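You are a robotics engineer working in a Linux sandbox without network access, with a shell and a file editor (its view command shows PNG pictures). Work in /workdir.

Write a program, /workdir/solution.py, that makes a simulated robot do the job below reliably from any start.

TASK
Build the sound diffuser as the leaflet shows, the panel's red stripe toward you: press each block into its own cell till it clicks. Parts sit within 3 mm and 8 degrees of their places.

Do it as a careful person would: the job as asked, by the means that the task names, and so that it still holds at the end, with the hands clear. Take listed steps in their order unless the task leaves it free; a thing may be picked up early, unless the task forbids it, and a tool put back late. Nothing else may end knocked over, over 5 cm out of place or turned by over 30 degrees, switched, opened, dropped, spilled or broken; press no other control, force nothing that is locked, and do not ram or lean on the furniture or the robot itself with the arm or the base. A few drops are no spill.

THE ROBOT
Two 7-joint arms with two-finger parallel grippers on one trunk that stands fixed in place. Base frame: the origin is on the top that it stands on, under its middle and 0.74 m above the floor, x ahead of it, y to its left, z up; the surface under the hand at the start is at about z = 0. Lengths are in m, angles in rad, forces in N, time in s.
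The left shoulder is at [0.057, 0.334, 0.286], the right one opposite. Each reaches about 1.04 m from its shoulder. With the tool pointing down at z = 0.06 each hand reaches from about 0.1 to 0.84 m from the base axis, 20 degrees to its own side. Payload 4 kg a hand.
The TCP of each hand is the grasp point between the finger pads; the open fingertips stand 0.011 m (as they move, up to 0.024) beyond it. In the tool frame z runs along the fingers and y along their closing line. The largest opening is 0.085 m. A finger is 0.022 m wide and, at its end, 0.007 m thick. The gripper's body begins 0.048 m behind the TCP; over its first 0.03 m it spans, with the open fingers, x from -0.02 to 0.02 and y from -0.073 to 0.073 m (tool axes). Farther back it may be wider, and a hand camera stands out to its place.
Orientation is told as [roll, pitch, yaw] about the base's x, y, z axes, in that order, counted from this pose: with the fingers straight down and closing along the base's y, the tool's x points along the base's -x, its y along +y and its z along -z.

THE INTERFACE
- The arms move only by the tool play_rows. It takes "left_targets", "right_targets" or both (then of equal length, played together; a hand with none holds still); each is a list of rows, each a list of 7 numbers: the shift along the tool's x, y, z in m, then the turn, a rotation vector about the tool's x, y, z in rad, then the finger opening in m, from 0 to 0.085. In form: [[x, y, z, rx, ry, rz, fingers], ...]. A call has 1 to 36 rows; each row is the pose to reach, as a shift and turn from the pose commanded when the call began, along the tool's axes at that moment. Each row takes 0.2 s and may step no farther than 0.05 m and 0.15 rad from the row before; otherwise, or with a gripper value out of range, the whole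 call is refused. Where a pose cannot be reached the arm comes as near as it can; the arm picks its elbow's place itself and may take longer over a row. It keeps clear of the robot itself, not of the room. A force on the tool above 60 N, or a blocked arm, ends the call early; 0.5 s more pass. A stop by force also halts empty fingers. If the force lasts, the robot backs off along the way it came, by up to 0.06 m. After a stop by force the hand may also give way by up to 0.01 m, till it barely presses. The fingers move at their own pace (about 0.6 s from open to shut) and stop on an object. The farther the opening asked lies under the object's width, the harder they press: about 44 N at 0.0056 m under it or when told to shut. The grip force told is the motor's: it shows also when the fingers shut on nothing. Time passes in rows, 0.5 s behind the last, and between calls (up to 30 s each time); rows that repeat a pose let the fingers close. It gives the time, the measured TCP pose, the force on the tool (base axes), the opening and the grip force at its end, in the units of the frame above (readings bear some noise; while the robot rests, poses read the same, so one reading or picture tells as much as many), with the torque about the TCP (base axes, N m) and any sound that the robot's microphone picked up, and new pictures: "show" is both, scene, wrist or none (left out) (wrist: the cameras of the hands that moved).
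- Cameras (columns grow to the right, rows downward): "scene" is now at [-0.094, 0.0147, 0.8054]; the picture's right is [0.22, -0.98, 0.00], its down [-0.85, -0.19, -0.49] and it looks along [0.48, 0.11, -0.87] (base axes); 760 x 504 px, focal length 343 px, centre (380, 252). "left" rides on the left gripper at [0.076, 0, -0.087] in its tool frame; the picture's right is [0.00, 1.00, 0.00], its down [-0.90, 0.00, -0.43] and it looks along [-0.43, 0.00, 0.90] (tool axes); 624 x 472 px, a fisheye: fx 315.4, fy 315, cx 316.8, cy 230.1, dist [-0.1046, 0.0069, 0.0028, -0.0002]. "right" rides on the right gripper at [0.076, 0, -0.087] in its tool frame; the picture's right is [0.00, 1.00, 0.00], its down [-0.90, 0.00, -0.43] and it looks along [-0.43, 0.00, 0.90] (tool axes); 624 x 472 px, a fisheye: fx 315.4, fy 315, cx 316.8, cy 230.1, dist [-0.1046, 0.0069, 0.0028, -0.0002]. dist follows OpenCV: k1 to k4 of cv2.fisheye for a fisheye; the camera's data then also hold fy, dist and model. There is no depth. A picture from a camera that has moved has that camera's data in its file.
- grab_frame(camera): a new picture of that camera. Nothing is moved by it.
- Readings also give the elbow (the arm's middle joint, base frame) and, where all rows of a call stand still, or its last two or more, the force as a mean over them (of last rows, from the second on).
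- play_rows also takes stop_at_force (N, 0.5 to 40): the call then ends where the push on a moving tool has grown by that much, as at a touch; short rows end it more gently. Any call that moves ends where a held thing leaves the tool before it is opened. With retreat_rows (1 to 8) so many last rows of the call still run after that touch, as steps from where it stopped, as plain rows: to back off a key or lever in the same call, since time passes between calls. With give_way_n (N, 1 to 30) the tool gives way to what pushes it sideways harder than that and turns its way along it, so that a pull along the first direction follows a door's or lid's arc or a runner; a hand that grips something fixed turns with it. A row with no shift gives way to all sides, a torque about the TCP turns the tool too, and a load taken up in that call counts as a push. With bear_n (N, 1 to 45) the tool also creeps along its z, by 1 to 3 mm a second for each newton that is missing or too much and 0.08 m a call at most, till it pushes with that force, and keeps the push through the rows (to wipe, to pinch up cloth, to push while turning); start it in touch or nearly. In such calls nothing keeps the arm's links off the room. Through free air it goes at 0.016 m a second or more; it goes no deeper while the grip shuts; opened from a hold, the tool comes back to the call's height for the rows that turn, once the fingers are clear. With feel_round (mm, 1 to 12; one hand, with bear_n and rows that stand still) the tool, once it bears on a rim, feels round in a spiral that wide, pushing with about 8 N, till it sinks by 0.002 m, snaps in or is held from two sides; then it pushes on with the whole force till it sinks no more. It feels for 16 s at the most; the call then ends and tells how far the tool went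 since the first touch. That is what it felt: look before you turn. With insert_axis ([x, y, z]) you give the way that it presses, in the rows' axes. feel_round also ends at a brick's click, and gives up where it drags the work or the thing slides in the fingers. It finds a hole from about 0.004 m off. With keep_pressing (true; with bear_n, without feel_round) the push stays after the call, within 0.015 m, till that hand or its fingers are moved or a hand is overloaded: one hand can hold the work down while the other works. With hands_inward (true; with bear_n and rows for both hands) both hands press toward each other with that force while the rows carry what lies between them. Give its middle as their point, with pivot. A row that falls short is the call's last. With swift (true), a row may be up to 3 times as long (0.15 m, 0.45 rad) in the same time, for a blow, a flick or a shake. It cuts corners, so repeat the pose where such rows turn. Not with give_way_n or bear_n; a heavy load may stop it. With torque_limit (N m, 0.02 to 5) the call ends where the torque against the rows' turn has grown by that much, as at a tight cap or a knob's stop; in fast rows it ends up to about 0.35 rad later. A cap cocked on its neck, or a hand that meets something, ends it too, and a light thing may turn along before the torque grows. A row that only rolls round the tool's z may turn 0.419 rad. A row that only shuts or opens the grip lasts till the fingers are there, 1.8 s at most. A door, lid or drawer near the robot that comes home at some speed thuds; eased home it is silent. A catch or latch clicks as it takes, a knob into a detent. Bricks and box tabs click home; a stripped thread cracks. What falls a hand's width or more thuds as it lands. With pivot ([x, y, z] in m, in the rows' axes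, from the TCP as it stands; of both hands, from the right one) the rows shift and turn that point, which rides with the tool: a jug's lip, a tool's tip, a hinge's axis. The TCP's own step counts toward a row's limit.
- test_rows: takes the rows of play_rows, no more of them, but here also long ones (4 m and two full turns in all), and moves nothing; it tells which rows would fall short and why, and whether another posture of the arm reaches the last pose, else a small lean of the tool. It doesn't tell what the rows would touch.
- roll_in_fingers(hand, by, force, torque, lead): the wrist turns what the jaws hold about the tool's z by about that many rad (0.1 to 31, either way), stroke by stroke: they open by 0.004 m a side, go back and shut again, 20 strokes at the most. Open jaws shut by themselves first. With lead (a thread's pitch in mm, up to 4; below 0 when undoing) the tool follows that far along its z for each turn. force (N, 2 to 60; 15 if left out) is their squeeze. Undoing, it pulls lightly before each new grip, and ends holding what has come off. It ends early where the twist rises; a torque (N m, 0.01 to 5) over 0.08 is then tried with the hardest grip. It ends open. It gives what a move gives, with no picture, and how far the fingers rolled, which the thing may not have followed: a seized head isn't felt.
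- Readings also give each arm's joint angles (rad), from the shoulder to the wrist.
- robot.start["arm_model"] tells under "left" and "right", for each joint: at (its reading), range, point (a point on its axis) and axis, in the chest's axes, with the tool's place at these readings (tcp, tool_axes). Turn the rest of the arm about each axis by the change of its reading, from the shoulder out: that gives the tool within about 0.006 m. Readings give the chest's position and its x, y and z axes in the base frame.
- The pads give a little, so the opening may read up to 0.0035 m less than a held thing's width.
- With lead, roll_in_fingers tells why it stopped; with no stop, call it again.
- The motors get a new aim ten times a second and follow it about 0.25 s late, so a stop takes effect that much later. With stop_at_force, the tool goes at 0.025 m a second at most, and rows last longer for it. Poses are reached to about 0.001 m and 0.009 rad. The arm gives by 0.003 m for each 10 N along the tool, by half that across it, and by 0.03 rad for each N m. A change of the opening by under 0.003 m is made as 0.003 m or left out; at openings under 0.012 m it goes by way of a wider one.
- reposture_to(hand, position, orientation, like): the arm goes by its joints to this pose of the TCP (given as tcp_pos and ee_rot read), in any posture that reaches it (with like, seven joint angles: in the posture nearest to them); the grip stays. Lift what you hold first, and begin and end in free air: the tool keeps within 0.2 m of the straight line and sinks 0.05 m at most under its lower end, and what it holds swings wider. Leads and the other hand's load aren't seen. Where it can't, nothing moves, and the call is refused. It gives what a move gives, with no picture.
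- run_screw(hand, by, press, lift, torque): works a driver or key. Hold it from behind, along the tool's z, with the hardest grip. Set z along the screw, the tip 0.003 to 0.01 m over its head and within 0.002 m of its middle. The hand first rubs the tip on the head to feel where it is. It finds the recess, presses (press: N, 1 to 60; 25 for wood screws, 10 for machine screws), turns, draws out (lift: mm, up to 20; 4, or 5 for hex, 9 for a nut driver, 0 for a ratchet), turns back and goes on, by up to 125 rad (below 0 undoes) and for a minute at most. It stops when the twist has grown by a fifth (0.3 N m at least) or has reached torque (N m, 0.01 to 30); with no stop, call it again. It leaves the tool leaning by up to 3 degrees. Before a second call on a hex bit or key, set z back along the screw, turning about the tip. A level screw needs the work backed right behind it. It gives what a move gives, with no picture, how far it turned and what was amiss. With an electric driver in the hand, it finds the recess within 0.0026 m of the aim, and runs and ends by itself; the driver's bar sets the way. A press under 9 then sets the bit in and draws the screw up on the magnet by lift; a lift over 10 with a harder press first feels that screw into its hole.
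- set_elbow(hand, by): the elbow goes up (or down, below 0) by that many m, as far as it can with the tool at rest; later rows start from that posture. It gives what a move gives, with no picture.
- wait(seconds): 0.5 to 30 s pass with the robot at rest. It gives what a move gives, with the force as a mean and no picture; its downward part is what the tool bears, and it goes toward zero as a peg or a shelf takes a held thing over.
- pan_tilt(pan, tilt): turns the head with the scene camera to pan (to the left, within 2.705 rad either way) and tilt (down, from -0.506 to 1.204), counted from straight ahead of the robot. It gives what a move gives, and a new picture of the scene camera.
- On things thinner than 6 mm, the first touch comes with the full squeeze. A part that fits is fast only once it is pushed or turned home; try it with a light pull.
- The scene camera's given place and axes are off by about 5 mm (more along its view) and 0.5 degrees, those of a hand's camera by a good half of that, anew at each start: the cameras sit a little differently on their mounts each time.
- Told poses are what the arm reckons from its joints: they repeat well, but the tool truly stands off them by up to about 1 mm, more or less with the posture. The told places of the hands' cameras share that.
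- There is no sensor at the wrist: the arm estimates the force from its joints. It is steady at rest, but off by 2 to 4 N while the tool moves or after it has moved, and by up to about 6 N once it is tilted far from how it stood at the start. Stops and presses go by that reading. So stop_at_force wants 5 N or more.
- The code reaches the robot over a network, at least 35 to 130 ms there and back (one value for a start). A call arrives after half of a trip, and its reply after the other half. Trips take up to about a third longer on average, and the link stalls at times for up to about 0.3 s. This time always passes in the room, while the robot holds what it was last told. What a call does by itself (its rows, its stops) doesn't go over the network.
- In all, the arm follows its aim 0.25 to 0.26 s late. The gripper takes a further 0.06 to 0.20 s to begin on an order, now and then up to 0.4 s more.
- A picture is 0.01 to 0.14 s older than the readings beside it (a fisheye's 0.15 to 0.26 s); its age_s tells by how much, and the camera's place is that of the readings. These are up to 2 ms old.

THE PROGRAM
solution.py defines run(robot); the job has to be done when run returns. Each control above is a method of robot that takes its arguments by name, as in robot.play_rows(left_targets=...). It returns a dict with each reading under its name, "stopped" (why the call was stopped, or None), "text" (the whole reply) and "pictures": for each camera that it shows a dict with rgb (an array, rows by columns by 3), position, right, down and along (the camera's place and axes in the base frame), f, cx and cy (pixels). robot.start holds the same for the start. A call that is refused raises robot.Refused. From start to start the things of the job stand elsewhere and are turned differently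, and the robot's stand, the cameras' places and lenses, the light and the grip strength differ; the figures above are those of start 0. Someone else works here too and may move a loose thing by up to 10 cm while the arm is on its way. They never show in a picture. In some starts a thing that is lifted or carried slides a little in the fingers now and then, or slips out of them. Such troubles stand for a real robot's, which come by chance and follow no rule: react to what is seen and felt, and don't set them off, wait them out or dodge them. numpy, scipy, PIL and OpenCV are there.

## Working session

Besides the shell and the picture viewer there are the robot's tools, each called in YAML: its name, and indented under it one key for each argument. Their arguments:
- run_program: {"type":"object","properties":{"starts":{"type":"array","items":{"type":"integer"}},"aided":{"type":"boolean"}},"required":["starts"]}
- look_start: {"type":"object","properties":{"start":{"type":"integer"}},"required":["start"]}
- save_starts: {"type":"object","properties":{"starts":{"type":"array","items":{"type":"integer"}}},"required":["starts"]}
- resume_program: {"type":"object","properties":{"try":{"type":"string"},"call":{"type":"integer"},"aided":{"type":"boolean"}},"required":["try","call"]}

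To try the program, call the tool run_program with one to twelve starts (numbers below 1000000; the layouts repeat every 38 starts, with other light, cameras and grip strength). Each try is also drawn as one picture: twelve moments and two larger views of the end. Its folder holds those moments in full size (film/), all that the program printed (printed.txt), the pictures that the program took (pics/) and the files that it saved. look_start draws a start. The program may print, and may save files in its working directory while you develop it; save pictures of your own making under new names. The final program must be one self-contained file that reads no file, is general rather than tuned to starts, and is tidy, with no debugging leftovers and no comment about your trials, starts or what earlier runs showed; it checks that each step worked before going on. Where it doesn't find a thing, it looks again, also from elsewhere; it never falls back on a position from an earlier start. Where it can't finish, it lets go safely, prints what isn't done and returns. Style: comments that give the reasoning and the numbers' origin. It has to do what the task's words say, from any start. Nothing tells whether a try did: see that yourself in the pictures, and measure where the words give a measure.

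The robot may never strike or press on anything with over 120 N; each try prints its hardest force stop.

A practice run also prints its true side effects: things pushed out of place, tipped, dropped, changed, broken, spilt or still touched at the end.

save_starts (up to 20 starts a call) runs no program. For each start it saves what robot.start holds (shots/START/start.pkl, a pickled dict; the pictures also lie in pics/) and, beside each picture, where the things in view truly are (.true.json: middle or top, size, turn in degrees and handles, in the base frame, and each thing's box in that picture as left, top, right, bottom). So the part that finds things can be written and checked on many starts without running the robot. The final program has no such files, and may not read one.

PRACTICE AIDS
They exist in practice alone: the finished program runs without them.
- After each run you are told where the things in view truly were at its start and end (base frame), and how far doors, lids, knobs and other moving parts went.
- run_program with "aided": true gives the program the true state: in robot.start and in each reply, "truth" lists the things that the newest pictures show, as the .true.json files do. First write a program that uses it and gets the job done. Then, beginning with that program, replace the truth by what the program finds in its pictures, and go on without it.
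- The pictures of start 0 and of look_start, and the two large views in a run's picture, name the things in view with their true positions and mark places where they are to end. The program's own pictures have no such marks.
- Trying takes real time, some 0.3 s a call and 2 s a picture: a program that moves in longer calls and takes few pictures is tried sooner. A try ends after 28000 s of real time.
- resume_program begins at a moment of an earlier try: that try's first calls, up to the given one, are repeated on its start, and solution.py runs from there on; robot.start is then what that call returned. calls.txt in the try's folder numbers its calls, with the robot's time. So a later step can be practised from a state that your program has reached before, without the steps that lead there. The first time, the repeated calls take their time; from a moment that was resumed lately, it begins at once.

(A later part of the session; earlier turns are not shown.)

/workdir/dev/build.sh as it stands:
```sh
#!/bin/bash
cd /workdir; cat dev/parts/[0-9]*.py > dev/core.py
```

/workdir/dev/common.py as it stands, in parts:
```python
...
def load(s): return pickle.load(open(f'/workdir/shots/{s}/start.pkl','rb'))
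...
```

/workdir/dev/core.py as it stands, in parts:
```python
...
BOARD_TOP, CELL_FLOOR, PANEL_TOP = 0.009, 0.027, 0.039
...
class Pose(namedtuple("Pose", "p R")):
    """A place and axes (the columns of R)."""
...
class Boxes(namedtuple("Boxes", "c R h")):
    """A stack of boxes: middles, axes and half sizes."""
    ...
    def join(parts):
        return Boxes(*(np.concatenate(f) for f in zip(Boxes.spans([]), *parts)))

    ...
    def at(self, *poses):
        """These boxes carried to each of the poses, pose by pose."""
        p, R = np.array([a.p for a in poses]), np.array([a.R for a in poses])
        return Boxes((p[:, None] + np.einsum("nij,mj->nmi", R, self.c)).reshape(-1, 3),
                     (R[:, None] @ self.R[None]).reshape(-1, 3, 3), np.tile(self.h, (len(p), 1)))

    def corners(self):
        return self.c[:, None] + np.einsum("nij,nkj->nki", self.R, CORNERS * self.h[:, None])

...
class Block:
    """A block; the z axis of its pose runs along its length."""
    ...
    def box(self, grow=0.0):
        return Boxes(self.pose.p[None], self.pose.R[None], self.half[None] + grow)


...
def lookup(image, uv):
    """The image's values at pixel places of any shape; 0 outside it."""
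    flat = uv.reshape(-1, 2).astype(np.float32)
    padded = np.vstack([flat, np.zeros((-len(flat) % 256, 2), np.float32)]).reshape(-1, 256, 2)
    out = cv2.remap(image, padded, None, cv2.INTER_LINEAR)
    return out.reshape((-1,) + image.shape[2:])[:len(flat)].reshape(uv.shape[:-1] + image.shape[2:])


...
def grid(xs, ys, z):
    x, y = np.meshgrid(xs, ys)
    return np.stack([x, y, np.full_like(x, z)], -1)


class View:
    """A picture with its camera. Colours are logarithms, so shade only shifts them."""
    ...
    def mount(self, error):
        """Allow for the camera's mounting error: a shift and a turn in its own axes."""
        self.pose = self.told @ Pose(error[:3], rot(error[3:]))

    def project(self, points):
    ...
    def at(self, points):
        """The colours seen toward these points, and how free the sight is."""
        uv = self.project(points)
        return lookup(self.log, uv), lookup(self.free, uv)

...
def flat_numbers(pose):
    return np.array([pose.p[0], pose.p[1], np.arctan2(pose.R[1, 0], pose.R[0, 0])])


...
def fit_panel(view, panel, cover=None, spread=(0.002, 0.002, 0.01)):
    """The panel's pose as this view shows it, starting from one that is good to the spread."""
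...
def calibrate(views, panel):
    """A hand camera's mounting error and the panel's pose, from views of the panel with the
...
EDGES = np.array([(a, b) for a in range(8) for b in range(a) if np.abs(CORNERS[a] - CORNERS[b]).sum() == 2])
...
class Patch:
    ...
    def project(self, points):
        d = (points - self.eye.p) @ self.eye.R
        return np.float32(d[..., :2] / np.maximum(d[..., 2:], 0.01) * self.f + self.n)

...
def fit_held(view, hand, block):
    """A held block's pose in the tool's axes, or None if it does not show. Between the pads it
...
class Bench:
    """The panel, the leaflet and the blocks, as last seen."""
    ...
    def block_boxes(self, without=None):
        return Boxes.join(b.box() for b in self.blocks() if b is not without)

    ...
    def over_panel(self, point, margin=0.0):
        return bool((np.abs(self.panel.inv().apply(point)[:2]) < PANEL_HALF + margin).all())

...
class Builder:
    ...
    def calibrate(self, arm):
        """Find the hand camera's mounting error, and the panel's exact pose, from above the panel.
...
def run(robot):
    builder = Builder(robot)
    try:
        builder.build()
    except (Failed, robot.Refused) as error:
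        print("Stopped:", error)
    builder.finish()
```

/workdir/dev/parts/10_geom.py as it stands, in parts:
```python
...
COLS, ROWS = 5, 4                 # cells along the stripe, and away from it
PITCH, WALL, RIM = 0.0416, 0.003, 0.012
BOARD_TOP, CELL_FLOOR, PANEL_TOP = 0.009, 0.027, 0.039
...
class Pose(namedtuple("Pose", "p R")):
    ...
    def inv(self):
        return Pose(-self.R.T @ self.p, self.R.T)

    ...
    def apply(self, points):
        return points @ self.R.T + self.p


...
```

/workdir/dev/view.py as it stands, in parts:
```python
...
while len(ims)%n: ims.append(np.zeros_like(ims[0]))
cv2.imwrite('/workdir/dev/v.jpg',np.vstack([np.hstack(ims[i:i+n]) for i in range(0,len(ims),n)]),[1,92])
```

run_program:
  starts: [3,0,10]
  aided: true

```text
start 3: the program ran to its end; ended at 452 s after 198 calls; force stops 0; side effects: none; picture: runs/010_start3/film.png
truly, at the start (base frame, m): white diffuser block middle [0.155, 0.059, 0.024], turned 93.0 degrees; white diffuser block middle [0.156, 0.005, 0.024], turned -11.0 degrees; white diffuser block middle [0.261, 0.187, 0.015], turned 9.0 degrees; white diffuser block middle [0.575, 0.002, 0.024], turned -8.0 degrees; white diffuser block middle [0.593, 0.279, 0.015], turned -22.0 degrees; yellow diffuser block middle [0.778, 0.164, 0.019], turned -53.0 degrees; yellow diffuser block middle [0.186, 0.162, 0.024], turned 139.0 degrees; yellow diffuser block middle [0.228, 0.048, 0.028], turned 160.0 degrees; yellow diffuser block middle [0.672, 0.051, 0.028], turned 5.0 degrees; teal diffuser block middle [0.031, 0.136, 0.019], turned -84.0 degrees; teal diffuser block middle [0.568, 0.155, 0.019], turned -174.0 degrees; teal diffuser block middle [0.74, 0.045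, 0.028], turned -22.0 degrees; teal diffuser block middle [0.429, -0.149, 0.028], turned -87.0 degrees; brown diffuser block middle [0.105, -0.1, 0.062], turned -180.0 degrees; brown diffuser block middle [0.218, -0.052, 0.028], turned -65.0 degrees; brown diffuser block middle [0.666, -0.1, 0.062], turned -179.0 degrees
truly, at the end (base frame, m): white diffuser block middle [0.337, 0.026, 0.05], turned 88.0 degrees; white diffuser block middle [0.418, -0.061, 0.05], turned -2.0 degrees; white diffuser block middle [0.461, -0.021, 0.05], turned -2.0 degrees; white diffuser block middle [0.505, 0.02, 0.05], turned -1.0 degrees; white diffuser block middle [0.38, 0.066, 0.05], turned -2.0 degrees; yellow diffuser block middle [0.421, 0.023, 0.063], turned -92.0 degrees; yellow diffuser block middle [0.186, 0.163, 0.023], turned 139.0 degrees; yellow diffuser block middle [0.339, 0.066, 0.072], turned 0.0 degrees; yellow diffuser block middle [0.672, 0.052, 0.028], turned 37.0 degrees; teal diffuser block middle [0.031, 0.136, 0.019], turned -84.0 degrees; teal diffuser block middle [0.568, 0.155, 0.019], turned -174.0 degrees; teal diffuser block middle [0.74, 0.045, 0.028], turned -16.0 degrees; teal diffuser block middle [0.429, -0.149, 0.028], turned -87.0 degrees; brown diffuser block middle [0.105, -0.1, 0.062], turned -180.0 degrees; brown diffuser block middle [0.218, -0.052, 0.028], turned -39.0 degrees; brown diffuser block middle [0.666, -0.1, 0.062], turned -179.0 degrees
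 in row 8 (right hand): the force on the tool changed
[149 347]  set down [300.  220.   27.5] up
[150 352] fetch yellow [5, 4, 5, 4]
[152 355]  take left yellow [299.8 220.   27.5] err None cost 0.0 lean 0
[158 367]   load  shift [-0.3 -1.1  0.9] turn 1.1 err [-0.7  1.  -1.4] w 38.3
[160 373]    play_rows left {'stop_at_force': 9.0} tcp [335.   52.9  84. ] F [-0.1  0.6  2. ] w 38.1 heard None stopped in row 3 (left hand): the force on the tool changed 
[161 375]    play_rows left {'stop_at_force': 26.0} tcp [335.7  52.8  80.2] F [0.  0.9 1.2] w 38.1 heard None stopped in row 9 (left hand): the force on the tool changed 
[161 375]   lowered True click False off seat [ 0.2 -0.2 -4.8] block at [336.1  54.   54.5]
[166 382]    play_rows left {'stop_at_force': 34.0} tcp [336.2  53.7 106.2] F [-0.5  1.1  2.5] w 0.0 heard None stopped in row 11 (left hand): the force on the tool changed
[167 383] fetch yellow [5, 4, 5, 4]
[169 388]  take left yellow [778.4 164.4  19.7] err [0.4 0.4 0.7] cost 4.2 lean 29
[175 402]   load  shift [-1.9 -0.4  3.3] turn 1.6 err [-0.7  2.3 -4. ] w 38.1
[177 406]    play_rows left {'stop_at_force': 7.0} tcp [522.8 299.9  45.6] F [ 0.1 -1.2 -1.9] w 38.1 heard None stopped in row 8 (left hand): the force on the tool changed 
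[179 409]  set down [520.  320.   27.5] up
[179 409] fetch yellow [5, 4, 5, 4]
[181 412]  take left yellow [520.9 317.4  27.5] err [-0.1 -0.6 -0.5] cost 0.0 lean 0
[187 425]   load  shift [-0.8  0.   0.8] turn 0.8 err [ 0.2 -0.5 -1.5] w 38.1
[189 430]    play_rows left {'stop_at_force': 9.0} tcp [420.9  15.1  94.8] F [-1.1 -0.7 -0.2] w 38.1 heard None stopped in row 4 (left hand): the force on the tool changed 
[190 434]    play_rows left {'feel_round': 4} tcp [420.5  12.8  62.3] F [-1.   0.   3.6] w 38.1 heard None stopped in row 5 (left hand): it sank and bears again, or is held from two sides; the commanded pose is now the measured one
[191 436]    play_rows left {'stop_at_force': 26.0} tcp [420.7  12.8  62.2] F [-1.2  0.4  2.9] w 38.1 heard None stopped in row 9 (left hand): the force on the tool changed 
[191 436]   lowered True click False off seat [  0.1  -2.3 -22.8] block at [420.7  13.4  54.5]
[196 446]    play_rows left {'stop_at_force': 34.0} tcp [420.6  11.9  84.4] F [-2.7 -2.  15.4] w 38.1 heard snap None
debug stop
[198 452]    play_rows left {} tcp [319.2 500.2 318.3] F [-0.1 -0.8 -0.4] w 85.3 heard thud None
Not done. Blocks still to press in: {'yellow': 2, 'teal': 4, 'brown': 4}
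[198 452] end; cpu 50

start 0: the program ran to its end; ended at 402 s after 179 calls; force stops 0; side effects: none; picture: runs/010_start0/film.png
truly, at the start (base frame, m): white diffuser block middle [0.258, 0.112, 0.024], turned -48.0 degrees; white diffuser block middle [0.207, 0.014, 0.024], turned 20.0 degrees; white diffuser block middle [0.241, 0.221, 0.015], turned -117.0 degrees; white diffuser block middle [0.612, 0.07, 0.024], turned -168.0 degrees; white diffuser block middle [0.728, 0.126, 0.024], turned -16.0 degrees; yellow diffuser block middle [0.812, -0.027, 0.019], turned 123.0 degrees; yellow diffuser block middle [0.064, 0.122, 0.027], turned -180.0 degrees; yellow diffuser block middle [0.116, 0.06, 0.028], turned 86.0 degrees; yellow diffuser block middle [0.6, 0.173, 0.019], turned -171.0 degrees; teal diffuser block middle [0.367, 0.151, 0.025], turned 90.0 degrees; teal diffuser block middle [0.74, 0.014, 0.028], turned -2.0 degrees; teal diffuser block middle [0.532, 0.143, 0.026], turned 90.0 degrees; teal diffuser block middle [0.445, -0.148, 0.028], turned -86.0 degrees; brown diffuser block middle [0.105, -0.1, 0.062], turned -180.0 degrees; brown diffuser block middle [0.166, -0.119, 0.028], turned -102.0 degrees; brown diffuser block middle [0.666, -0.1, 0.062], turned -179.0 degrees
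truly, at the end (base frame, m): white diffuser block middle [0.378, 0.053, 0.042], turned -90.0 degrees; white diffuser block middle [0.336, 0.011, 0.042], turned 0.0 degrees; white diffuser block middle [0.462, -0.031, 0.042], turned -90.0 degrees; white diffuser block middle [0.504, 0.011, 0.042], turned 180.0 degrees; white diffuser block middle [0.42, -0.073, 0.042], turned 0.0 degrees; yellow diffuser block middle [0.42, 0.011, 0.055], turned -90.0 degrees; yellow diffuser block middle [0.063, 0.122, 0.027], turned -180.0 degrees; yellow diffuser block middle [0.116, 0.06, 0.028], turned 91.0 degrees; yellow diffuser block middle [0.336, 0.052, 0.055], turned 90.0 degrees; teal diffuser block middle [0.367, 0.151, 0.025], turned 90.0 degrees; teal diffuser block middle [0.74, 0.014, 0.028], turned -5.0 degrees; teal diffuser block middle [0.532, 0.143, 0.026], turned 90.0 degrees; teal diffuser block middle [0.445, -0.148, 0.028], turned -86.0 degrees; brown diffuser block middle [0.105, -0.1, 0.062], turned -180.0 degrees; brown diffuser block middle [0.166, -0.119, 0.028], turned -102.0 degrees; brown diffuser block middle [0.666, -0.1, 0.062], turned -179.0 degrees
 3.1 0.4] cost 4.2 lean 29
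[126 295]   load  shift [-0.   1.3  0.3] turn 0.1 err [-1.7  0.2 -2.6] w 38.1
[128 299]    play_rows left {'stop_at_force': 7.0} tcp [447.7 256.6  45. ] F [-0.7 -0.1  2.9] w 38.1 heard None stopped in row 8 (left hand): the force on the tool changed 
[130 302]  set down [440.  240.   27.5] up
[130 302] fetch yellow [6, 4, 4, 4]
[132 306]  take left yellow [440.5 240.9  27.8] err None cost 0.0 lean 1
[138 318]   load  shift [-1.8  0.5  2. ] turn 0.3 err [-0.5  2.  -1.8] w 38.1
[140 322]    play_rows left {'stop_at_force': 9.0} tcp [337.   51.8  93. ] F [-2.2  0.9  1.6] w 38.1 heard None stopped in row 3 (left hand): the force on the tool changed 
[141 325]    play_rows left {'feel_round': 4} tcp [336.1  51.1  83.5] F [-0.7  1.1  0.1] w 38.1 heard None stopped in row 5 (left hand): it sank and bears again, or is held from two sides; the commanded pose is now the measured one
[142 328]    play_rows left {'stop_at_force': 26.0} tcp [336.1  51.1  83.5] F [0.1 1.5 1.9] w 38.1 heard None stopped in row 7 (left hand): the force on the tool changed 
[142 328]   lowered True click False off seat [-0.9 -0.8 -1.8] block at [336.6  54.2  54.5]
[147 335]    play_rows left {'stop_at_force': 34.0} tcp [336.8  54.  105.8] F [-1.2  0.5  3.3] w 0.0 heard None stopped in row 11 (left hand): the force on the tool changed
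[148 336] fetch yellow [6, 4, 4, 4]
[151 344]  take left yellow [810.7 -26.1  19. ] err [-1.3  0.9  0. ] cost 5.3 lean 30
[157 359]   load  shift [-3.1  1.1  6.5] turn 0.6 err [-0.   2.3 -1.6] w 38.1
[159 363]    play_rows left {'stop_at_force': 7.0} tcp [431.2 301.4  37.1] F [1.7 2.1 1.7] w 38.1 heard None stopped in row 8 (left hand): the force on the tool changed 
[161 366]  set down [420.  320.   27.5] up
[161 366] fetch yellow [6, 4, 4, 4]
[163 369]  take left yellow [420.2 318.2  27.5] err [-0.8  0.2 -0.5] cost 0.0 lean 0
[169 382]   load  shift [ 0.2 -0.3  9.2] turn 1.5 err [ 0.   1.1 -0.5] w 38.1
[172 389]    play_rows left {'stop_at_force': 26.0} tcp [420.   11.1  91.4] F [0.9 0.2 0.8] w 38.1 heard None stopped in row 8 (left hand): the force on the tool changed 
[172 389]   lowered True click False off seat [-0.4 -0.3 -0.8] block at [420.1  12.7  54.5]
[177 398]    play_rows left {'stop_at_force': 34.0} tcp [420.3  11.8 106.2] F [0.4 1.5 0.4] w 0.0 heard None stopped in row 13 (left hand): the force on the tool changed
debug stop
Not done. Blocks still to press in: {'yellow': 2, 'teal': 4, 'brown': 4}
[179 402] end; cpu 42

start 10: the program ran to its end; ended at 468 s after 199 calls; force stops 0; side effects: none; picture: runs/010_start10/film.png
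truly, at the start (base frame, m): white diffuser block middle [0.132, 0.072, 0.024], turned -2.0 degrees; white diffuser block middle [0.368, 0.151, 0.02], turned 57.0 degrees; white diffuser block middle [0.157, 0.252, 0.015], turned -78.0 degrees; white diffuser block middle [0.505, 0.236, 0.015], turned 104.0 degrees; white diffuser block middle [0.682, 0.026, 0.024], turned -178.0 degrees; yellow diffuser block middle [0.688, 0.098, 0.028], turned -93.0 degrees; yellow diffuser block middle [0.24, -0.011, 0.028], turned -55.0 degrees; yellow diffuser block middle [0.196, 0.178, 0.019], turned 55.0 degrees; yellow diffuser block middle [0.741, 0.157, 0.019], turned -21.0 degrees; teal diffuser block middle [0.133, -0.02, 0.028], turned -88.0 degrees; teal diffuser block middle [0.587, -0.043, 0.028], turned -81.0 degrees; teal diffuser block middle [0.831, -0.052, 0.019], turned -152.0 degrees; teal diffuser block middle [0.314, -0.16, 0.026], turned -90.0 degrees; brown diffuser block middle [0.053, -0.145, 0.026], turned -180.0 degrees; brown diffuser block middle [0.157, -0.139, 0.028], turned -110.0 degrees; brown diffuser block middle [0.666, -0.1, 0.062], turned -179.0 degrees
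truly, at the end (base frame, m): white diffuser block middle [0.335, 0.011, 0.042], turned 0.0 degrees; white diffuser block middle [0.377, 0.053, 0.042], turned 90.0 degrees; white diffuser block middle [0.419, -0.073, 0.042], turned -90.0 degrees; white diffuser block middle [0.503, 0.011, 0.044], turned 90.0 degrees; white diffuser block middle [0.461, -0.031, 0.042], turned 180.0 degrees; yellow diffuser block middle [0.418, 0.267, 0.019], turned -72.0 degrees; yellow diffuser block middle [0.24, -0.011, 0.028], turned -64.0 degrees; yellow diffuser block middle [0.196, 0.178, 0.019], turned 55.0 degrees; yellow diffuser block middle [0.741, 0.157, 0.019], turned -21.0 degrees; teal diffuser block middle [0.133, -0.02, 0.028], turned -90.0 degrees; teal diffuser block middle [0.588, -0.043, 0.028], turned -86.0 degrees; teal diffuser block middle [0.831, -0.052, 0.019], turned -152.0 degrees; teal diffuser block middle [0.314, -0.16, 0.026], turned -90.0 degrees; brown diffuser block middle [0.053, -0.145, 0.026], turned -180.0 degrees; brown diffuser block middle [0.157, -0.14, 0.028], turned -110.0 degrees; brown diffuser block middle [0.666, -0.1, 0.062], turned -179.0 degrees
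33 298]  set down [460. 200.  15.] up
[133 298] fetch white [6, 4, 4, 4]
[135 301]  take left white [460.3 198.3  15. ] err [0.3 0.3 0. ] cost 0.0 lean 0
[141 314]   load  shift [-2.  -0.3  2.2] turn 1.8 err [ 0.5  1.1 -2.1] w 38.1
[143 320]    play_rows left {'stop_at_force': 9.0} tcp [421.5 -75.3  74.7] F [-1.1  2.4 -0.5] w 38.1 heard None stopped in row 3 (left hand): the force on the tool changed 
[144 326]    play_rows left {'feel_round': 4} tcp [421.4 -73.3  61.2] F [-0.3  2.1 -0.5] w 38.1 heard snap stopped in row 5 (left hand): it sank and bears again, or is held from two sides; the commanded pose is now the measured one
[144 326]   lowered True click True off seat [ 0.2  2.8 -6.1] block at [421.5 -75.7  42. ]
[147 329] fetch yellow [6, 4, 4, 4]
[149 335]  take left yellow [688.8  99.3  28. ] err [0.8 1.3 0. ] cost 4.7 lean 30
[155 350]   load  shift [-3.3  0.6  2.7] turn 0.9 err [ 1.1 -0.2 -2.9] w 38.1
[157 354]    play_rows left {'stop_at_force': 7.0} tcp [610.4 204.9  48.3] F [-0.1 -0.8  1.7] w 38.1 heard None stopped in row 9 (left hand): the force on the tool changed 
[159 358]  set down [620.  220.   27.5] up
[160 361] fetch yellow [6, 4, 4, 4]
[162 366]  take left yellow [619.1 219.1  27.5] err [ 0.1  0.1 -0.5] cost 0.0 lean 0
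[168 379]   load  shift [-1.   0.5  2.2] turn 0.8 err [ 0.4 -1.9 -1.6] w 38.1
[170 383]    play_rows left {'stop_at_force': 9.0} tcp [421.4  11.6  93.9] F [-1.  -0.1 -1.8] w 38.1 heard None stopped in row 3 (left hand): the force on the tool changed 
[171 395]    play_rows left {'feel_round': 4} tcp [419.3   9.2  61. ] F [0.6 0.2 0.8] w 38.1 heard None stopped in row 5 (left hand): it sank and bears again, or is held from two sides; the commanded pose is now the measured one
[172 398]    play_rows left {'stop_at_force': 26.0} tcp [419.3   9.3  60.9] F [-0.9  0.   1.2] w 38.1 heard None stopped in row 8 (left hand): the force on the tool changed 
[172 398]   lowered True click False off seat [ -2.3  -2.1 -25. ] block at [422.1  11.   54.5]
Trying again: the block did not go home
[180 412] fetch yellow [6, 4, 4, 4]
[187 431]  take left yellow [413.6   5.8  57. ] err [-0.4 -5.2 -2. ] cost 5.3 lean 19
[193 446]   load  shift [-5.1 -0.3 -4. ] turn 8.5 err [ 1.  -4.7 -7.4] w 38.1
[197 455]  set down [420.  260.   27.5] up
[199 468]    reposture_to left {} tcp [320.5 499.3 320.3] F [-0.2  0.7 -0.2] w 85.3 heard None None
debug stop
Not done. Blocks still to press in: {'yellow': 4, 'teal': 4, 'brown': 4}
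[199 468] end; cpu 50
```

```bash
cd /workdir; cut -c1-200 runs/010_start0/printed.txt | sed 's/play_rows //; s/stopped in row.*hand): //' | head -70 | cut -c1-175
```

```text
[10 20] calibrated left [ 1.6 -0.1 -2.7  0.7 -4.4  6.8] [419.7  -8.1  -0.3]
[25 52] calibrated right [ 2.3 -0.9  1.7 -3.8 -4.9  7. ] [419.6  -8.8  -0.6]
[32 67] survey 1 plan True [5, 4, 4, 4] cpu 25
[32 67] fetch white [5, 4, 4, 4]
[34 92]  take right white [207.1  15.2  24. ] err [0.1 1.2 0. ] cost 0.0 lean 0
[40 104]   load  shift [-0.9  1.5  1.9] turn 1.2 err [ 1.6  0.8 -2.1] w 38.1
[42 108]    right {'stop_at_force': 9.0} tcp [334.4  11.1  73.9] F [-0.4  0.8 -0.4] w 38.1 heard None the force on the tool changed
[43 126]    right {'feel_round': 4} tcp [337.6   8.5  66.3] F [-6.7  6.   7.9] w 38.1 heard None None
[44 128]    right {'stop_at_force': 26.0} tcp [336.9   9.   65.4] F [-2.6  0.5  1.7] w 38.1 heard snap the force on the tool changed
[44 128]   lowered True click True off seat [ 3.1 -1.9 -2.1] block at [334.6  12.4  42. ]
[47 131] fetch white [6, 4, 4, 4]
[49 134]  take right white [257.5 112.7  24. ] err [-0.5  0.7  0. ] cost 0.0 lean 0
[55 147]   load  shift [-2.3 -0.9  2.3] turn 1.3 err [-0.  -2.  -2.6] w 38.1
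[57 151]    right {'stop_at_force': 9.0} tcp [378.5  57.6  77.2] F [-0.3  0.4  1.1] w 38.1 heard None the force on the tool changed
[58 158]    right {'feel_round': 4} tcp [378.9  53.2  65.9] F [-1.7 -0.2  2. ] w 38.1 heard snap it sank and bears again, or is held from two sides; the comman
[58 158]   lowered True click True off seat [-0.2 -3.9 -2. ] block at [378.1  53.7  42. ]
[61 161] fetch white [6, 4, 4, 4]
[63 163]  take right white [240.8 222.1  15. ] err [-0.2  1.1  0. ] cost 0.0 lean 0
[69 177]   load  shift [-1.8 -0.9  2.3] turn 0.9 err [-0.2 -1.7 -2.4] w 38.1
[71 181]    right {'stop_at_force': 9.0} tcp [463.4 -30.   73.3] F [-0.9 -2.5  2.5] w 38.1 heard None the force on the tool changed
[72 184]    right {'feel_round': 4} tcp [462.5 -31.2  65.5] F [-0.9 -1.4  3.5] w 38.1 heard snap it sank and bears again, or is held from two sides; the comman
[72 184]   lowered True click True off seat [-0.4 -3.2 -1.6] block at [462.  -30.2  42. ]
[75 187] fetch white [6, 4, 4, 4]
[77 190]  take right white [610.9  71.   24. ] err [-1.1  1.   0. ] cost 0.0 lean 0
[83 202]   load  shift [-2.4 -0.9  2.4] turn 0.9 err [-0.2 -1.6 -2.7] w 38.1
[85 206]    right {'stop_at_force': 9.0} tcp [504.9  15.6  77.1] F [-0.2 -0.2  0.4] w 38.1 heard None the force on the tool changed
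[86 211]    right {'feel_round': 4} tcp [504.   11.4  66.1] F [-0.2 -0.7  0.5] w 38.1 heard snap it sank and bears again, or is held from two sides; the comman
[86 211]   lowered True click True off seat [-0.6 -4.2 -2.4] block at [503.7  12.6  42. ]
[89 214] fetch white [6, 4, 4, 4]
[92 222]  take left white [727.2 125.9  23.9] err [-0.8 -0.1 -0.1] cost 0.0 lean 7
[98 235]   load  shift [-1.7 -0.5  3.3] turn 1.6 err [-2.9 -0.2 -3.3] w 39.2
[100 240]    left {'stop_at_force': 9.0} tcp [419.  -72.4  76.6] F [-2.5  0.8  1. ] w 39.2 heard None the force on the tool changed 
[101 243]    left {'feel_round': 4} tcp [418. -73.  64.] F [-0.8  1.7 -0.6] w 38.1 heard snap it sank and bears again, or is held from two sides; the commanded 
[101 243]   lowered True click True off seat [-2.  -0.6 -5. ] block at [419.8 -71.9  42. ]
[104 246] fetch yellow [6, 4, 4, 4]
[106 252]  take left yellow [600.1 173.4  19. ] err [0.1 0.4 0. ] cost 5.3 lean 30
[112 266]   load  shift [ 5.2  1.  17.9] turn 15.5 err [-1.4  0.1 -1.6] w 38.5
[114 270]   load  shift [-1.2 -0.3  0.8] turn 0.2 err [-0.1  4.  -2. ] w 38.1
[116 275]    left {'stop_at_force': 7.0} tcp [439.8 237.3  56.1] F [-1.   1.2 -1.9] w 38.1 heard None the force on the tool changed 
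[118 278]  set down [440. 240.  19.] lying
[118 278] fetch yellow [6, 4, 4, 4]
[120 280]  take left yellow [440.3 239.1  19.4] err [0.3 3.1 0.4] cost 4.2 lean 29
[126 295]   load  shift [-0.   1.3  0.3] turn 0.1 err [-1.7  0.2 -2.6] w 38.1
[128 299]    left {'stop_at_force': 7.0} tcp [447.7 256.6  45. ] F [-0.7 -0.1  2.9] w 38.1 heard None the force on the tool changed 
[130 302]  set down [440.  240.   27.5] up
[130 302] fetch yellow [6, 4, 4, 4]
[132 306]  take left yellow [440.5 240.9  27.8] err None cost 0.0 lean 1
[138 318]   load  shift [-1.8  0.5  2. ] turn 0.3 err [-0.5  2.  -1.8] w 38.1
[140 322]    left {'stop_at_force': 9.0} tcp [337.   51.8  93. ] F [-2.2  0.9  1.6] w 38.1 heard None the force on the tool changed 
[141 325]    left {'feel_round': 4} tcp [336.1  51.1  83.5] F [-0.7  1.1  0.1] w 38.1 heard None it sank and bears again, or is held from two sides; the command
[142 328]    left {'stop_at_force': 26.0} tcp [336.1  51.1  83.5] F [0.1 1.5 1.9] w 38.1 heard None the force on the tool changed 
[142 328]   lowered True click False off seat [-0.9 -0.8 -1.8] block at [336.6  54.2  54.5]
[147 335]    left {'stop_at_force': 34.0} tcp [336.8  54.  105.8] F [-1.2  0.5  3.3] w 0.0 heard None the force on the tool changed
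[148 336] fetch yellow [6, 4, 4, 4]
[151 344]  take left yellow [810.7 -26.1  19. ] err [-1.3  0.9  0. ] cost 5.3 lean 30
[157 359]   load  shift [-3.1  1.1  6.5] turn 0.6 err [-0.   2.3 -1.6] w 38.1
[159 363]    left {'stop_at_force': 7.0} tcp [431.2 301.4  37.1] F [1.7 2.1 1.7] w 38.1 heard None the force on the tool changed 
[161 366]  set down [420.  320.   27.5] up
[161 366] fetch yellow [6, 4, 4, 4]
[163 369]  take left yellow [420.2 318.2  27.5] err [-0.8  0.2 -0.5] cost 0.0 lean 0
[169 382]   load  shift [ 0.2 -0.3  9.2] turn 1.5 err [ 0.   1.1 -0.5] w 38.1
[172 389]    left {'stop_at_force': 26.0} tcp [420.   11.1  91.4] F [0.9 0.2 0.8] w 38.1 heard None the force on the tool changed 
[172 389]   lowered True click False off seat [-0.4 -0.3 -0.8] block at [420.1  12.7  54.5]
[177 398]    left {'stop_at_force': 34.0} tcp [420.3  11.8 106.2] F [0.4 1.5 0.4] w 0.0 heard None the force on the tool changed
debug stop
Not done. Blocks still to press in: {'yellow': 2, 'teal': 4, 'brown': 4}
[179 402] end; cpu 42
```

View /workdir/runs/010_start0/film.png

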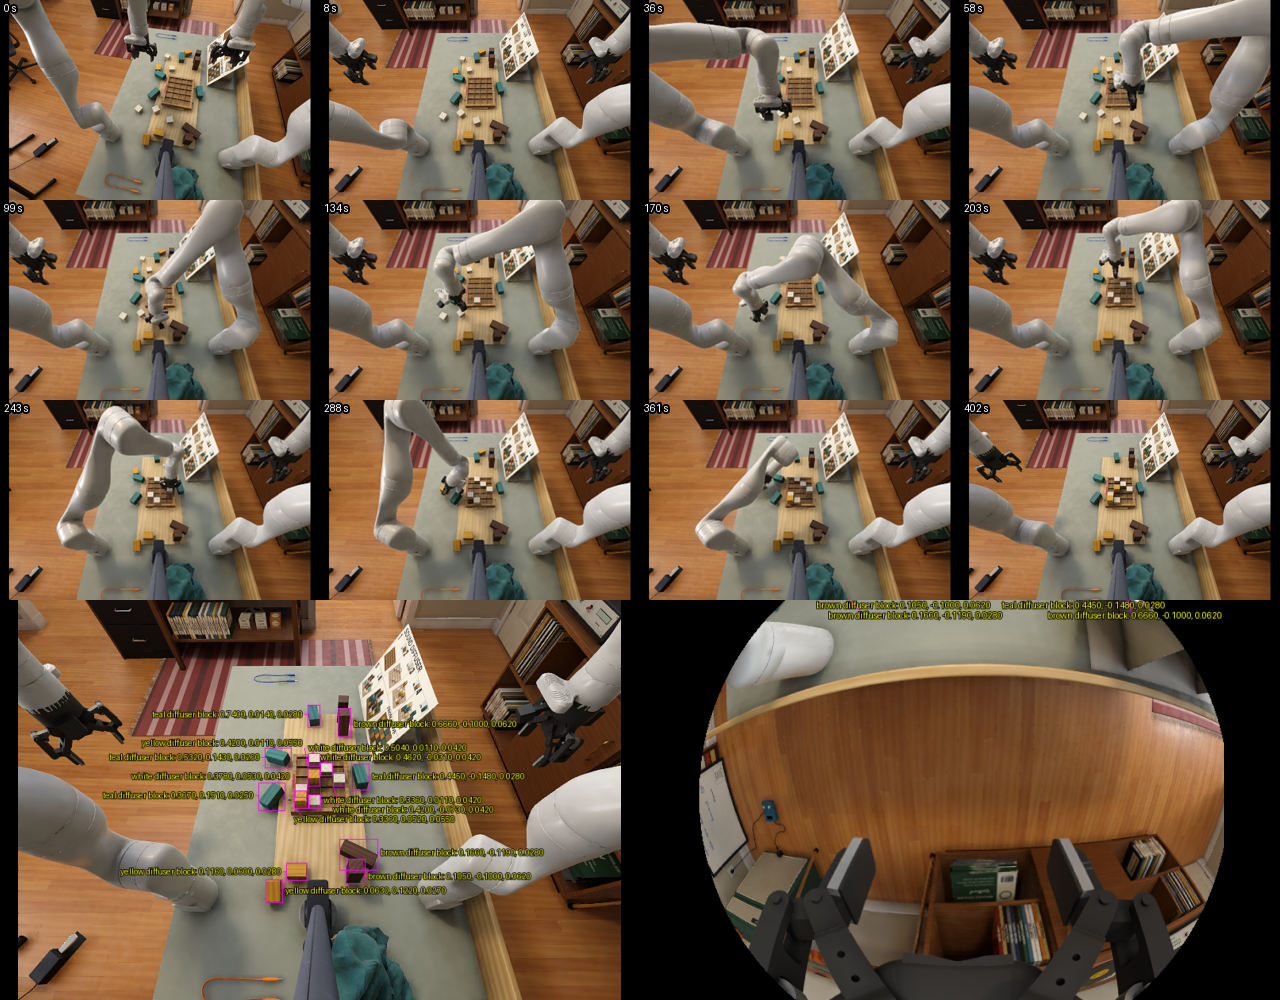

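```bash
cd /workdir/dev; cat > dbgio.py <<'EOF'
from core import *
import pickle
np.set_printoptions(precision=1,suppress=True,linewidth=170)
class FA:
    def __init__(s,d): s.pose=Pose(*d['pose']); s.width=d['width']
def metas(run): return pickle.load(open(f'/workdir/runs/{run}/dbg.pkl','rb'))['meta']
def armof(m): return m['state']['arms'][m['arm']=='right']
def rgb(m): return cv2.imdecode(m['jpg'],1)
def mkview(m,err=None):
    a=armof(m); held=[Block(a['held'][0],Pose(*a['held'][1])).box(.006).at(Pose(*a['pose']))] if a['held'] else []
    v=View(dict(m['lens'],rgb=rgb(m)),FA(a),Boxes.join(held)); e=a['err'] if err is None else err
    if e is not None: v.mount(e)
    return v
def mkbench(m):
    st=m['state']; b=Bench(Pose(*st['panel'])); b.sheet=st['sheet'] and Pose(*st['sheet']); b.seated=dict(st['seated'])
    for c,p,f in st['loose']: b.loose.append(Block(c,Pose(*p))); b.loose[-1].seen_from=f
    return b
def draw(view,blocks,k=1,col=(255,0,255),im=None):
    if im is None:
        im=np.clip(np.exp(view.log)-4,0,255).astype(np.uint8)[...,::-1].copy(); im=cv2.resize(im,None,fx=k,fy=k,interpolation=cv2.INTER_CUBIC)
    for b in blocks:
        c=b.box().corners()[0]
        for e in EDGES:
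            P=c[e[0]]+(c[e[1]]-c[e[0]])*np.linspace(0,1,5)[:,None]
            if ((P-view.pose.p)@view.pose.R[:,2]).min()<0.02: continue
            cv2.polylines(im,[np.round(((view.project(P)+.5)*k-.5)*16).astype(np.int32)],False,col,1,cv2.LINE_AA,4)
    return im
def crop(im,uv,r,k=1):
    return cv2.getRectSubPix(im,(int(2*r*k),int(2*r*k)),(float((uv[0]+.5)*k),float((uv[1]+.5)*k)))
def sheet(ims,n,labels=None):
    ims=[i.copy() for i in ims]
    for i,l in zip(ims,labels or []): cv2.putText(i,str(l),(3,14),0,.45,(0,255,255),1)
    while len(ims)%n: ims.append(np.zeros_like(ims[0]))
    cv2.imwrite('/workdir/dev/v.jpg',np.vstack([np.hstack(ims[i:i+n]) for i in range(0,len(ims),n)]),[1,90])
EOF
python - <<'EOF'
from dbgio import *
ims=[];L=[]
for run,calls in(('010_start0',(106,120,132,138,151,163,169)),('010_start3',(152,158,169,181,187))):
  for m in metas(run):
    if m['call'] in calls:
        v=mkview(m); a=armof(m); P=Pose(*a['pose']); c=P.p+P.R[:,2]*(0.01 if a['held'] else .11)
        r=90 if a['held'] else 60
        im=cv2.resize(crop(rgb(m)[...,::-1].copy(),v.project(c[None])[0],r),(300,300),interpolation=cv2.INTER_CUBIC); ims.append(im); L.append(run[-1]+' %d'%m['call'])
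sheet(ims,4,L)
EOF
```

```text
(no output)
```

View /workdir/dev/v.jpg

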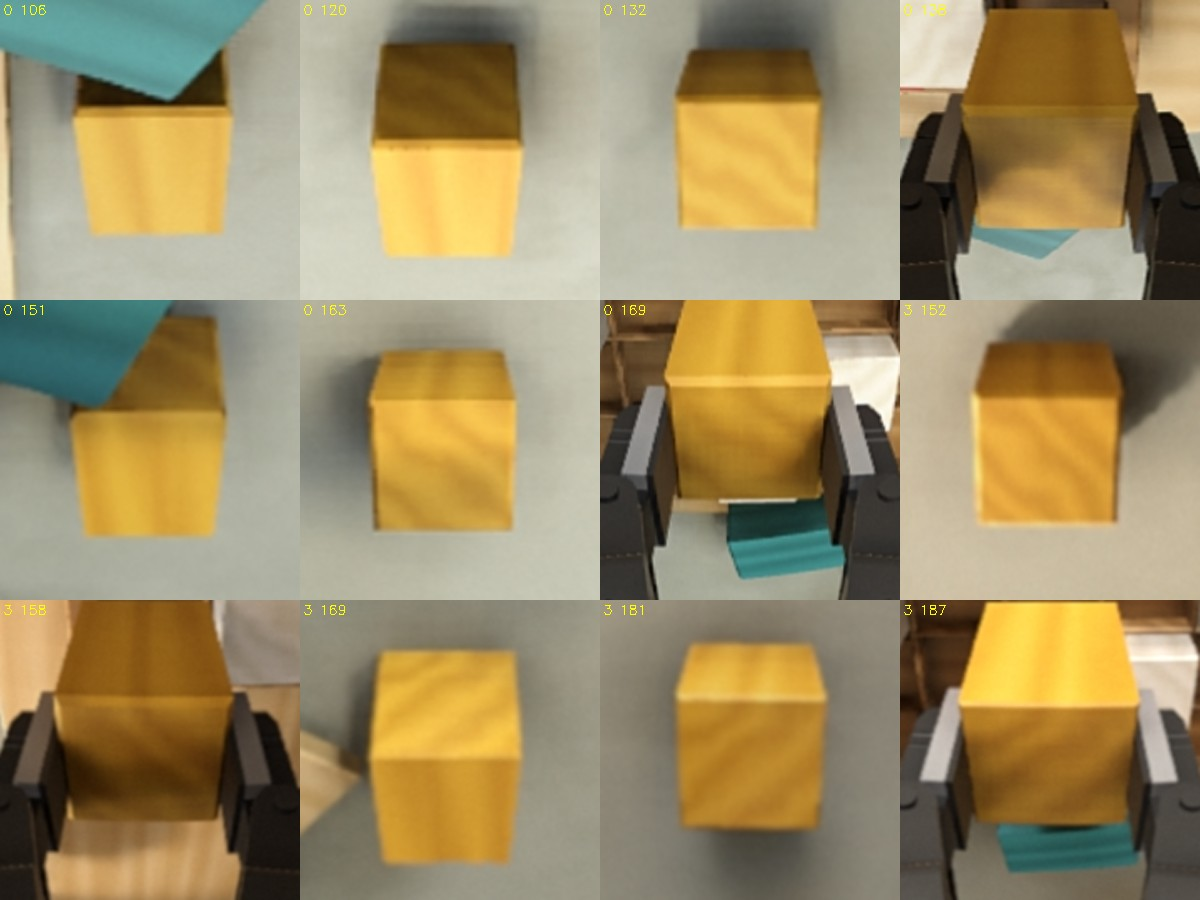

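```bash
cd /workdir/dev; python - <<'EOF'
from dbgio import *
for run in('010_start0','010_start3','010_start10'):
  for m in metas(run):
    if m['call']>(100 if run[-2]=='t' and run[-1]=='0' else 140):
        print(run[-2:],m['call'],[(t['centre'],t['yaw'],t['tilt']) for t in m['truth'] if 'yellow' in t['name'] and .3<t['centre'][0]<.65 and t['centre'][1]>-.1 ])
print({k for m in metas(run) for t in m['truth'] for k in t},{t['name'] for m in metas(run) for t in m['truth']})
EOF
```

```text
t0 106 [([0.6, 0.173, 0.019], -171.0, 90)]
t0 112 [([0.454, 0.223, 0.095], 68.0, 162)]
t0 114 [([0.441, 0.237, 0.09], -122.0, 88)]
t0 120 [([0.44, 0.236, 0.019], -112.0, 90)]
t0 126 [([0.441, 0.24, 0.1], 68.0, 179)]
t0 132 []
t0 138 [([0.337, 0.055, 0.099], 89.0, 179)]
t0 151 [([0.336, 0.052, 0.055], 90.0, 180)]
t0 157 [([0.417, 0.32, 0.092], -57.0, 178), ([0.336, 0.052, 0.055], 90.0, 180)]
t0 163 [([0.421, 0.318, 0.028], -57.0, 180), ([0.336, 0.052, 0.055], 90.0, 180)]
t0 169 [([0.418, 0.011, 0.115], -91.0, 179), ([0.336, 0.052, 0.055], 90.0, 180)]
t3 145 []
t3 152 []
t3 158 [([0.338, 0.055, 0.1], -1.0, 180)]
t3 169 [([0.336, 0.052, 0.055], 0.0, 180)]
t3 175 [([0.521, 0.319, 0.098], -83.0, 1), ([0.336, 0.052, 0.055], 0.0, 180)]
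t3 181 [([0.521, 0.318, 0.028], -84.0, 0), ([0.336, 0.052, 0.055], 0.0, 180)]
t3 187 [([0.421, 0.012, 0.125], -90.0, 0), ([0.336, 0.052, 0.055], 0.0, 180)]
10 141 []
10 149 []
10 155 [([0.62, 0.219, 0.096], -121.0, 180)]
10 162 [([0.619, 0.219, 0.028], -120.0, 180)]
10 168 [([0.422, 0.012, 0.098], -90.0, 180)]
10 180 [([0.414, 0.011, 0.059], -90.0, 162)]
10 182 [([0.414, 0.011, 0.059], -90.0, 162)]
10 184 [([0.414, 0.011, 0.059], -90.0, 162)]
10 187 [([0.414, 0.011, 0.059], -90.0, 162)]
10 193 [([0.42, 0.259, 0.102], -69.0, 105)]
{'yaw', 'foot_top_z', 'tilt', 'size', 'centre', 'name'} {'brown diffuser block', 'white diffuser block', 'yellow diffuser block', 'teal diffuser block'}
```

```bash
cd /workdir/dev; python - <<'EOF'
from dbgio import *
ims=[];L=[]
for run,calls in(('010_start0',(169,126)),('010_start3',(158,187,175)),('010_start10',(168,))):
  for m in metas(run):
    if m['call'] in calls:
        v=mkview(m); a=armof(m); P=Pose(*a['pose']); c=(P@Pose(*a['held'][1])).p-P.R[:,2]*.008
        im=cv2.resize(crop(rgb(m)[...,::-1].copy(),v.project(c[None])[0],85),(480,480),interpolation=cv2.INTER_CUBIC); ims.append(im); L.append(run[-2:]+' %d'%m['call'])
sheet(ims,3,L)
EOF
```

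```text
(no output)
```

View /workdir/dev/v.jpg

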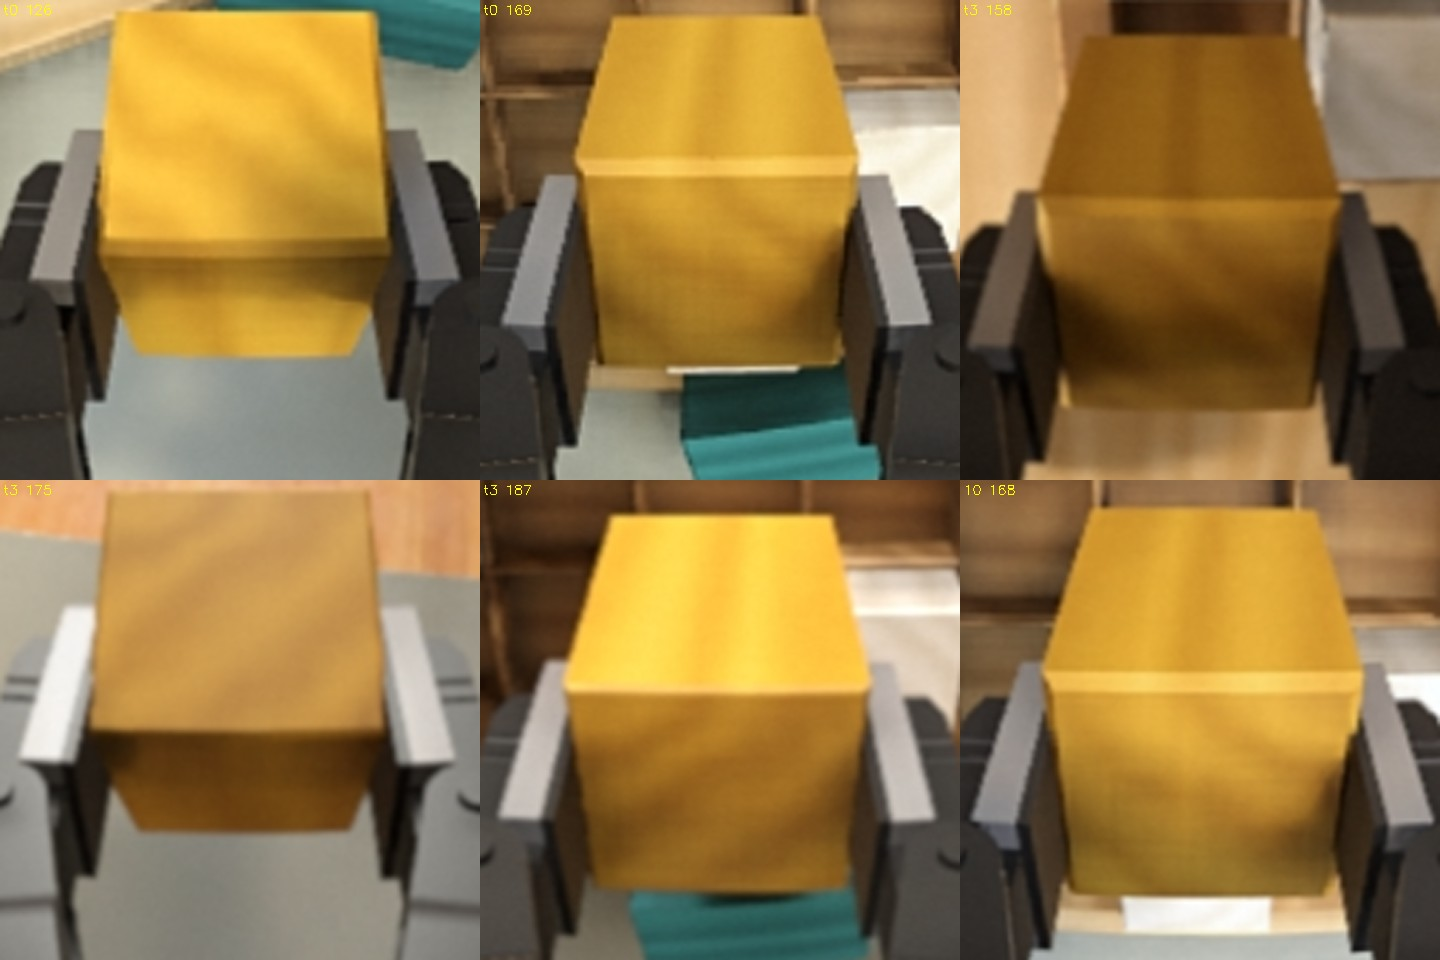

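```bash
cd /workdir/dev
sed -i 's/PITCH, WALL, RIM = 0.0416/PITCH, WALL, RIM = 0.042/' parts/10_geom.py; ./build.sh; cat > t_cal.py <<'EOF'
from dbgio import *
import sys
def truthof(m,colour,p):
    T=[t for t in m['truth'] if colour in t['name']]
    t=min(T,key=lambda t:np.linalg.norm(p-t['centre'])) if T else None
    return t if t and np.linalg.norm(p-t['centre'])<.02 else None
if __name__=='__main__':
 for run in sys.argv[1:]:
  M=metas(run)
  for n in('left','right'):
    C=[m for m in M if m['tag']=='calib' and m['arm']==n]; V=[mkview(m,np.zeros(6)) for m in C]
    e,pn,miss=calibrate(V,Pose(*C[0]['state']['panel'])); print(run,n,e*1e3,flat_numbers(pn)*[1e3,1e3,57.3],'miss %.2f'%miss)
    for m in M:
        if m['tag']=='load' and m['arm']==n:
            v=mkview(m,e); a=armof(m); P=Pose(*a['pose']); b=Block(a['held'][0],Pose(*a['held'][1])); f=fit_held(v,P,b); t=truthof(m,b.colour,(P@b.pose).p)
            B=mkbench(m); q=fit_panel(v,pn,Boxes.join([v.arms,B.block_boxes()])) if B.over_panel(P.p) else None
            if t and f: print('   ',m['call'],b.colour,t['tilt'],'prior',(b.pose.p-P.inv().apply(np.array(t['centre'])))*1e3,'fit',(f.p-P.inv().apply(np.array(t['centre'])))*1e3,'' if q is None else flat_numbers(q)*[1e3,1e3,57.3])
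EOF
python t_cal.py 010_start0 010_start3 010_start10
```

```text
010_start0 left [ 1.4  0.1 -4.9 -0.5 -4.4 10. ] [419.7  -8.2  -0.5] miss 0.16
    98 white 7 prior [-1.2  0.7 -0. ] fit [-2.4  0.1  1.5] [420.1  -8.5  -0.4]
    112 yellow 162 prior [ -6.4   0.3 -16.8] fit [-0.6  1.1 -0.9] 
    114 yellow 88 prior [-1.9  1.9  2.1] fit [-2.4  1.5  0.6] 
    126 yellow 179 prior [-2.   0.3  1.3] fit [-1.5  1.3 -0.1] 
    138 yellow 179 prior [-0.2  0.1 -0.2] fit [-1.3  0.4 -0.5] [420.   -9.7  -0.8]
    157 yellow 178 prior [ 2.7  0.2 -4.1] fit [0.2 1.1 0.5] 
    169 yellow 179 prior [ 1.   0.3 -8.7] fit [ 1.8 -0.2 -2. ] [419.9  -8.6  -0.2]
010_start0 right [ 2.7 -0.6 -0.4 -4.2 -6.3  7. ] [419.7  -8.8  -0.6] miss 0.15
    40 white 0 prior [-0.7 -0.6  0.2] fit [-1.1  1.   0. ] [419.1  -9.2  -0.5]
    55 white 0 prior [0.4 0.9 0.3] fit [-1.2  0.2  0.3] [419.7 -10.1  -0.5]
    69 white 0 prior [0.  0.7 0.1] fit [-1.   0.2 -0. ] [420.1  -9.2  -0.3]
    83 white 1 prior [0.8 0.7 0.3] fit [-1.1 -0.2  0.6] [419.4  -8.2  -0.3]
010_start3 left [ 2.3 -0.7 -4.2  2.2 -0.2  6.6] [420.3  -7.5  -0.3] miss 0.20
    59 white 1 prior [-3.2  0.  -0.6] fit [-4.2 -1.  -0.3] [420.4  -6.9   0.1]
    73 white 1 prior [-3.2  0.2 -0.5] fit [-4.2 -0.7 -0.8] [420.3  -7.1   0.1]
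    158 yellow 180 prior [-0.4  0.   0.5] fit [-0.3 -1.  -0.7] [420.2  -8.4   0.3]
    175 yellow 1 prior [-0.4 -0.1  0.8] fit [-1.8 -0.4  2. ] 
    187 yellow 0 prior [0.3 0.1 0.7] fit [-0.   0.2 -0.6] [420.6  -7.8   0.1]
010_start3 right [-1.9 -0.1  3.1  2.6  0.3  2.3] [420.2  -7.4  -0.1] miss 0.19
    40 white 1 prior [-0.3 -0.7 -0.4] fit [-3.   1.5  1.1] [420.4  -7.4  -0.1]
    100 white 0 prior [0.7 0.  0.1] fit [-1.1  0.1  0.5] [420.3  -8.    0.5]
    130 white 0 prior [-2.3 -0.1  0.9] fit [-3.8 -0.3  0.5] [420.4  -7.    0.4]
    145 yellow 179 prior [-1.1 -0.4 -0.6] fit [-2.1  1.3 -0.4] 
010_start10 left [-0.2  1.7  2.   1.5  1.4 -4.2] [420.8 -10.2  -0. ] miss 0.19
    87 white 0 prior [ 0.5 -0.6 -0.1] fit [-0.7 -1.1 -0.1] [420.8 -11.    0.3]Traceback (most recent call last):
  File "/workdir/dev/t_cal.py", line 15, in <module>
    v=mkview(m,e); a=armof(m); P=Pose(*a['pose']); b=Block(a['held'][0],Pose(*a['held'][1])); f=fit_held(v,P,b); t=truthof(m,b.colour,(P@b.pose).p)
                                                           ~~~~~~~~~^^^
TypeError: 'NoneType' object is not subscriptable
```

```bash
cd /workdir/dev; python - <<'EOF'
from dbgio import *
ims=[];L=[]
for run,n,k in(('010_start3','left',0),('010_start3','left',2),('010_start10','left',1),('010_start0','right',1)):
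    M=metas(run); C=[m for m in M if m['tag']=='calib' and m['arm']==n]; V=[mkview(m,np.zeros(6)) for m in C]
    e,pn,miss=calibrate(V,Pose(*C[0]['state']['panel'])); v=V[k]; res=.0002
    xs=np.arange(-.07,.07,res)+.42+.06; ys=np.arange(.11,-.0,-res)-.01
    im=lookup(rgb(C[k]).astype(np.float32),v.project(grid(xs,ys,PANEL_TOP)))
    im=np.clip(im*1.3,0,255).astype(np.uint8)[...,::-1].copy()
    for i in range(6):
        u=int(round((.42+(i-2.5)*.042-xs[0])/res)); im[::6,u:u+1]=(255,0,255) if 0<=u<len(xs) else im[::6,u:u+1]
    for j in range(5):
        u=int(round((ys[0]-(-.01+(j-2)*.042))/res))
        if 0<=u<len(ys): im[u,::6]=(255,0,255)
    ims.append(im); L.append('%s eye %s'%(run[-2:],v.pose.p*1e3))
sheet(ims,2,L)
EOF
```

```text
(no output)
```

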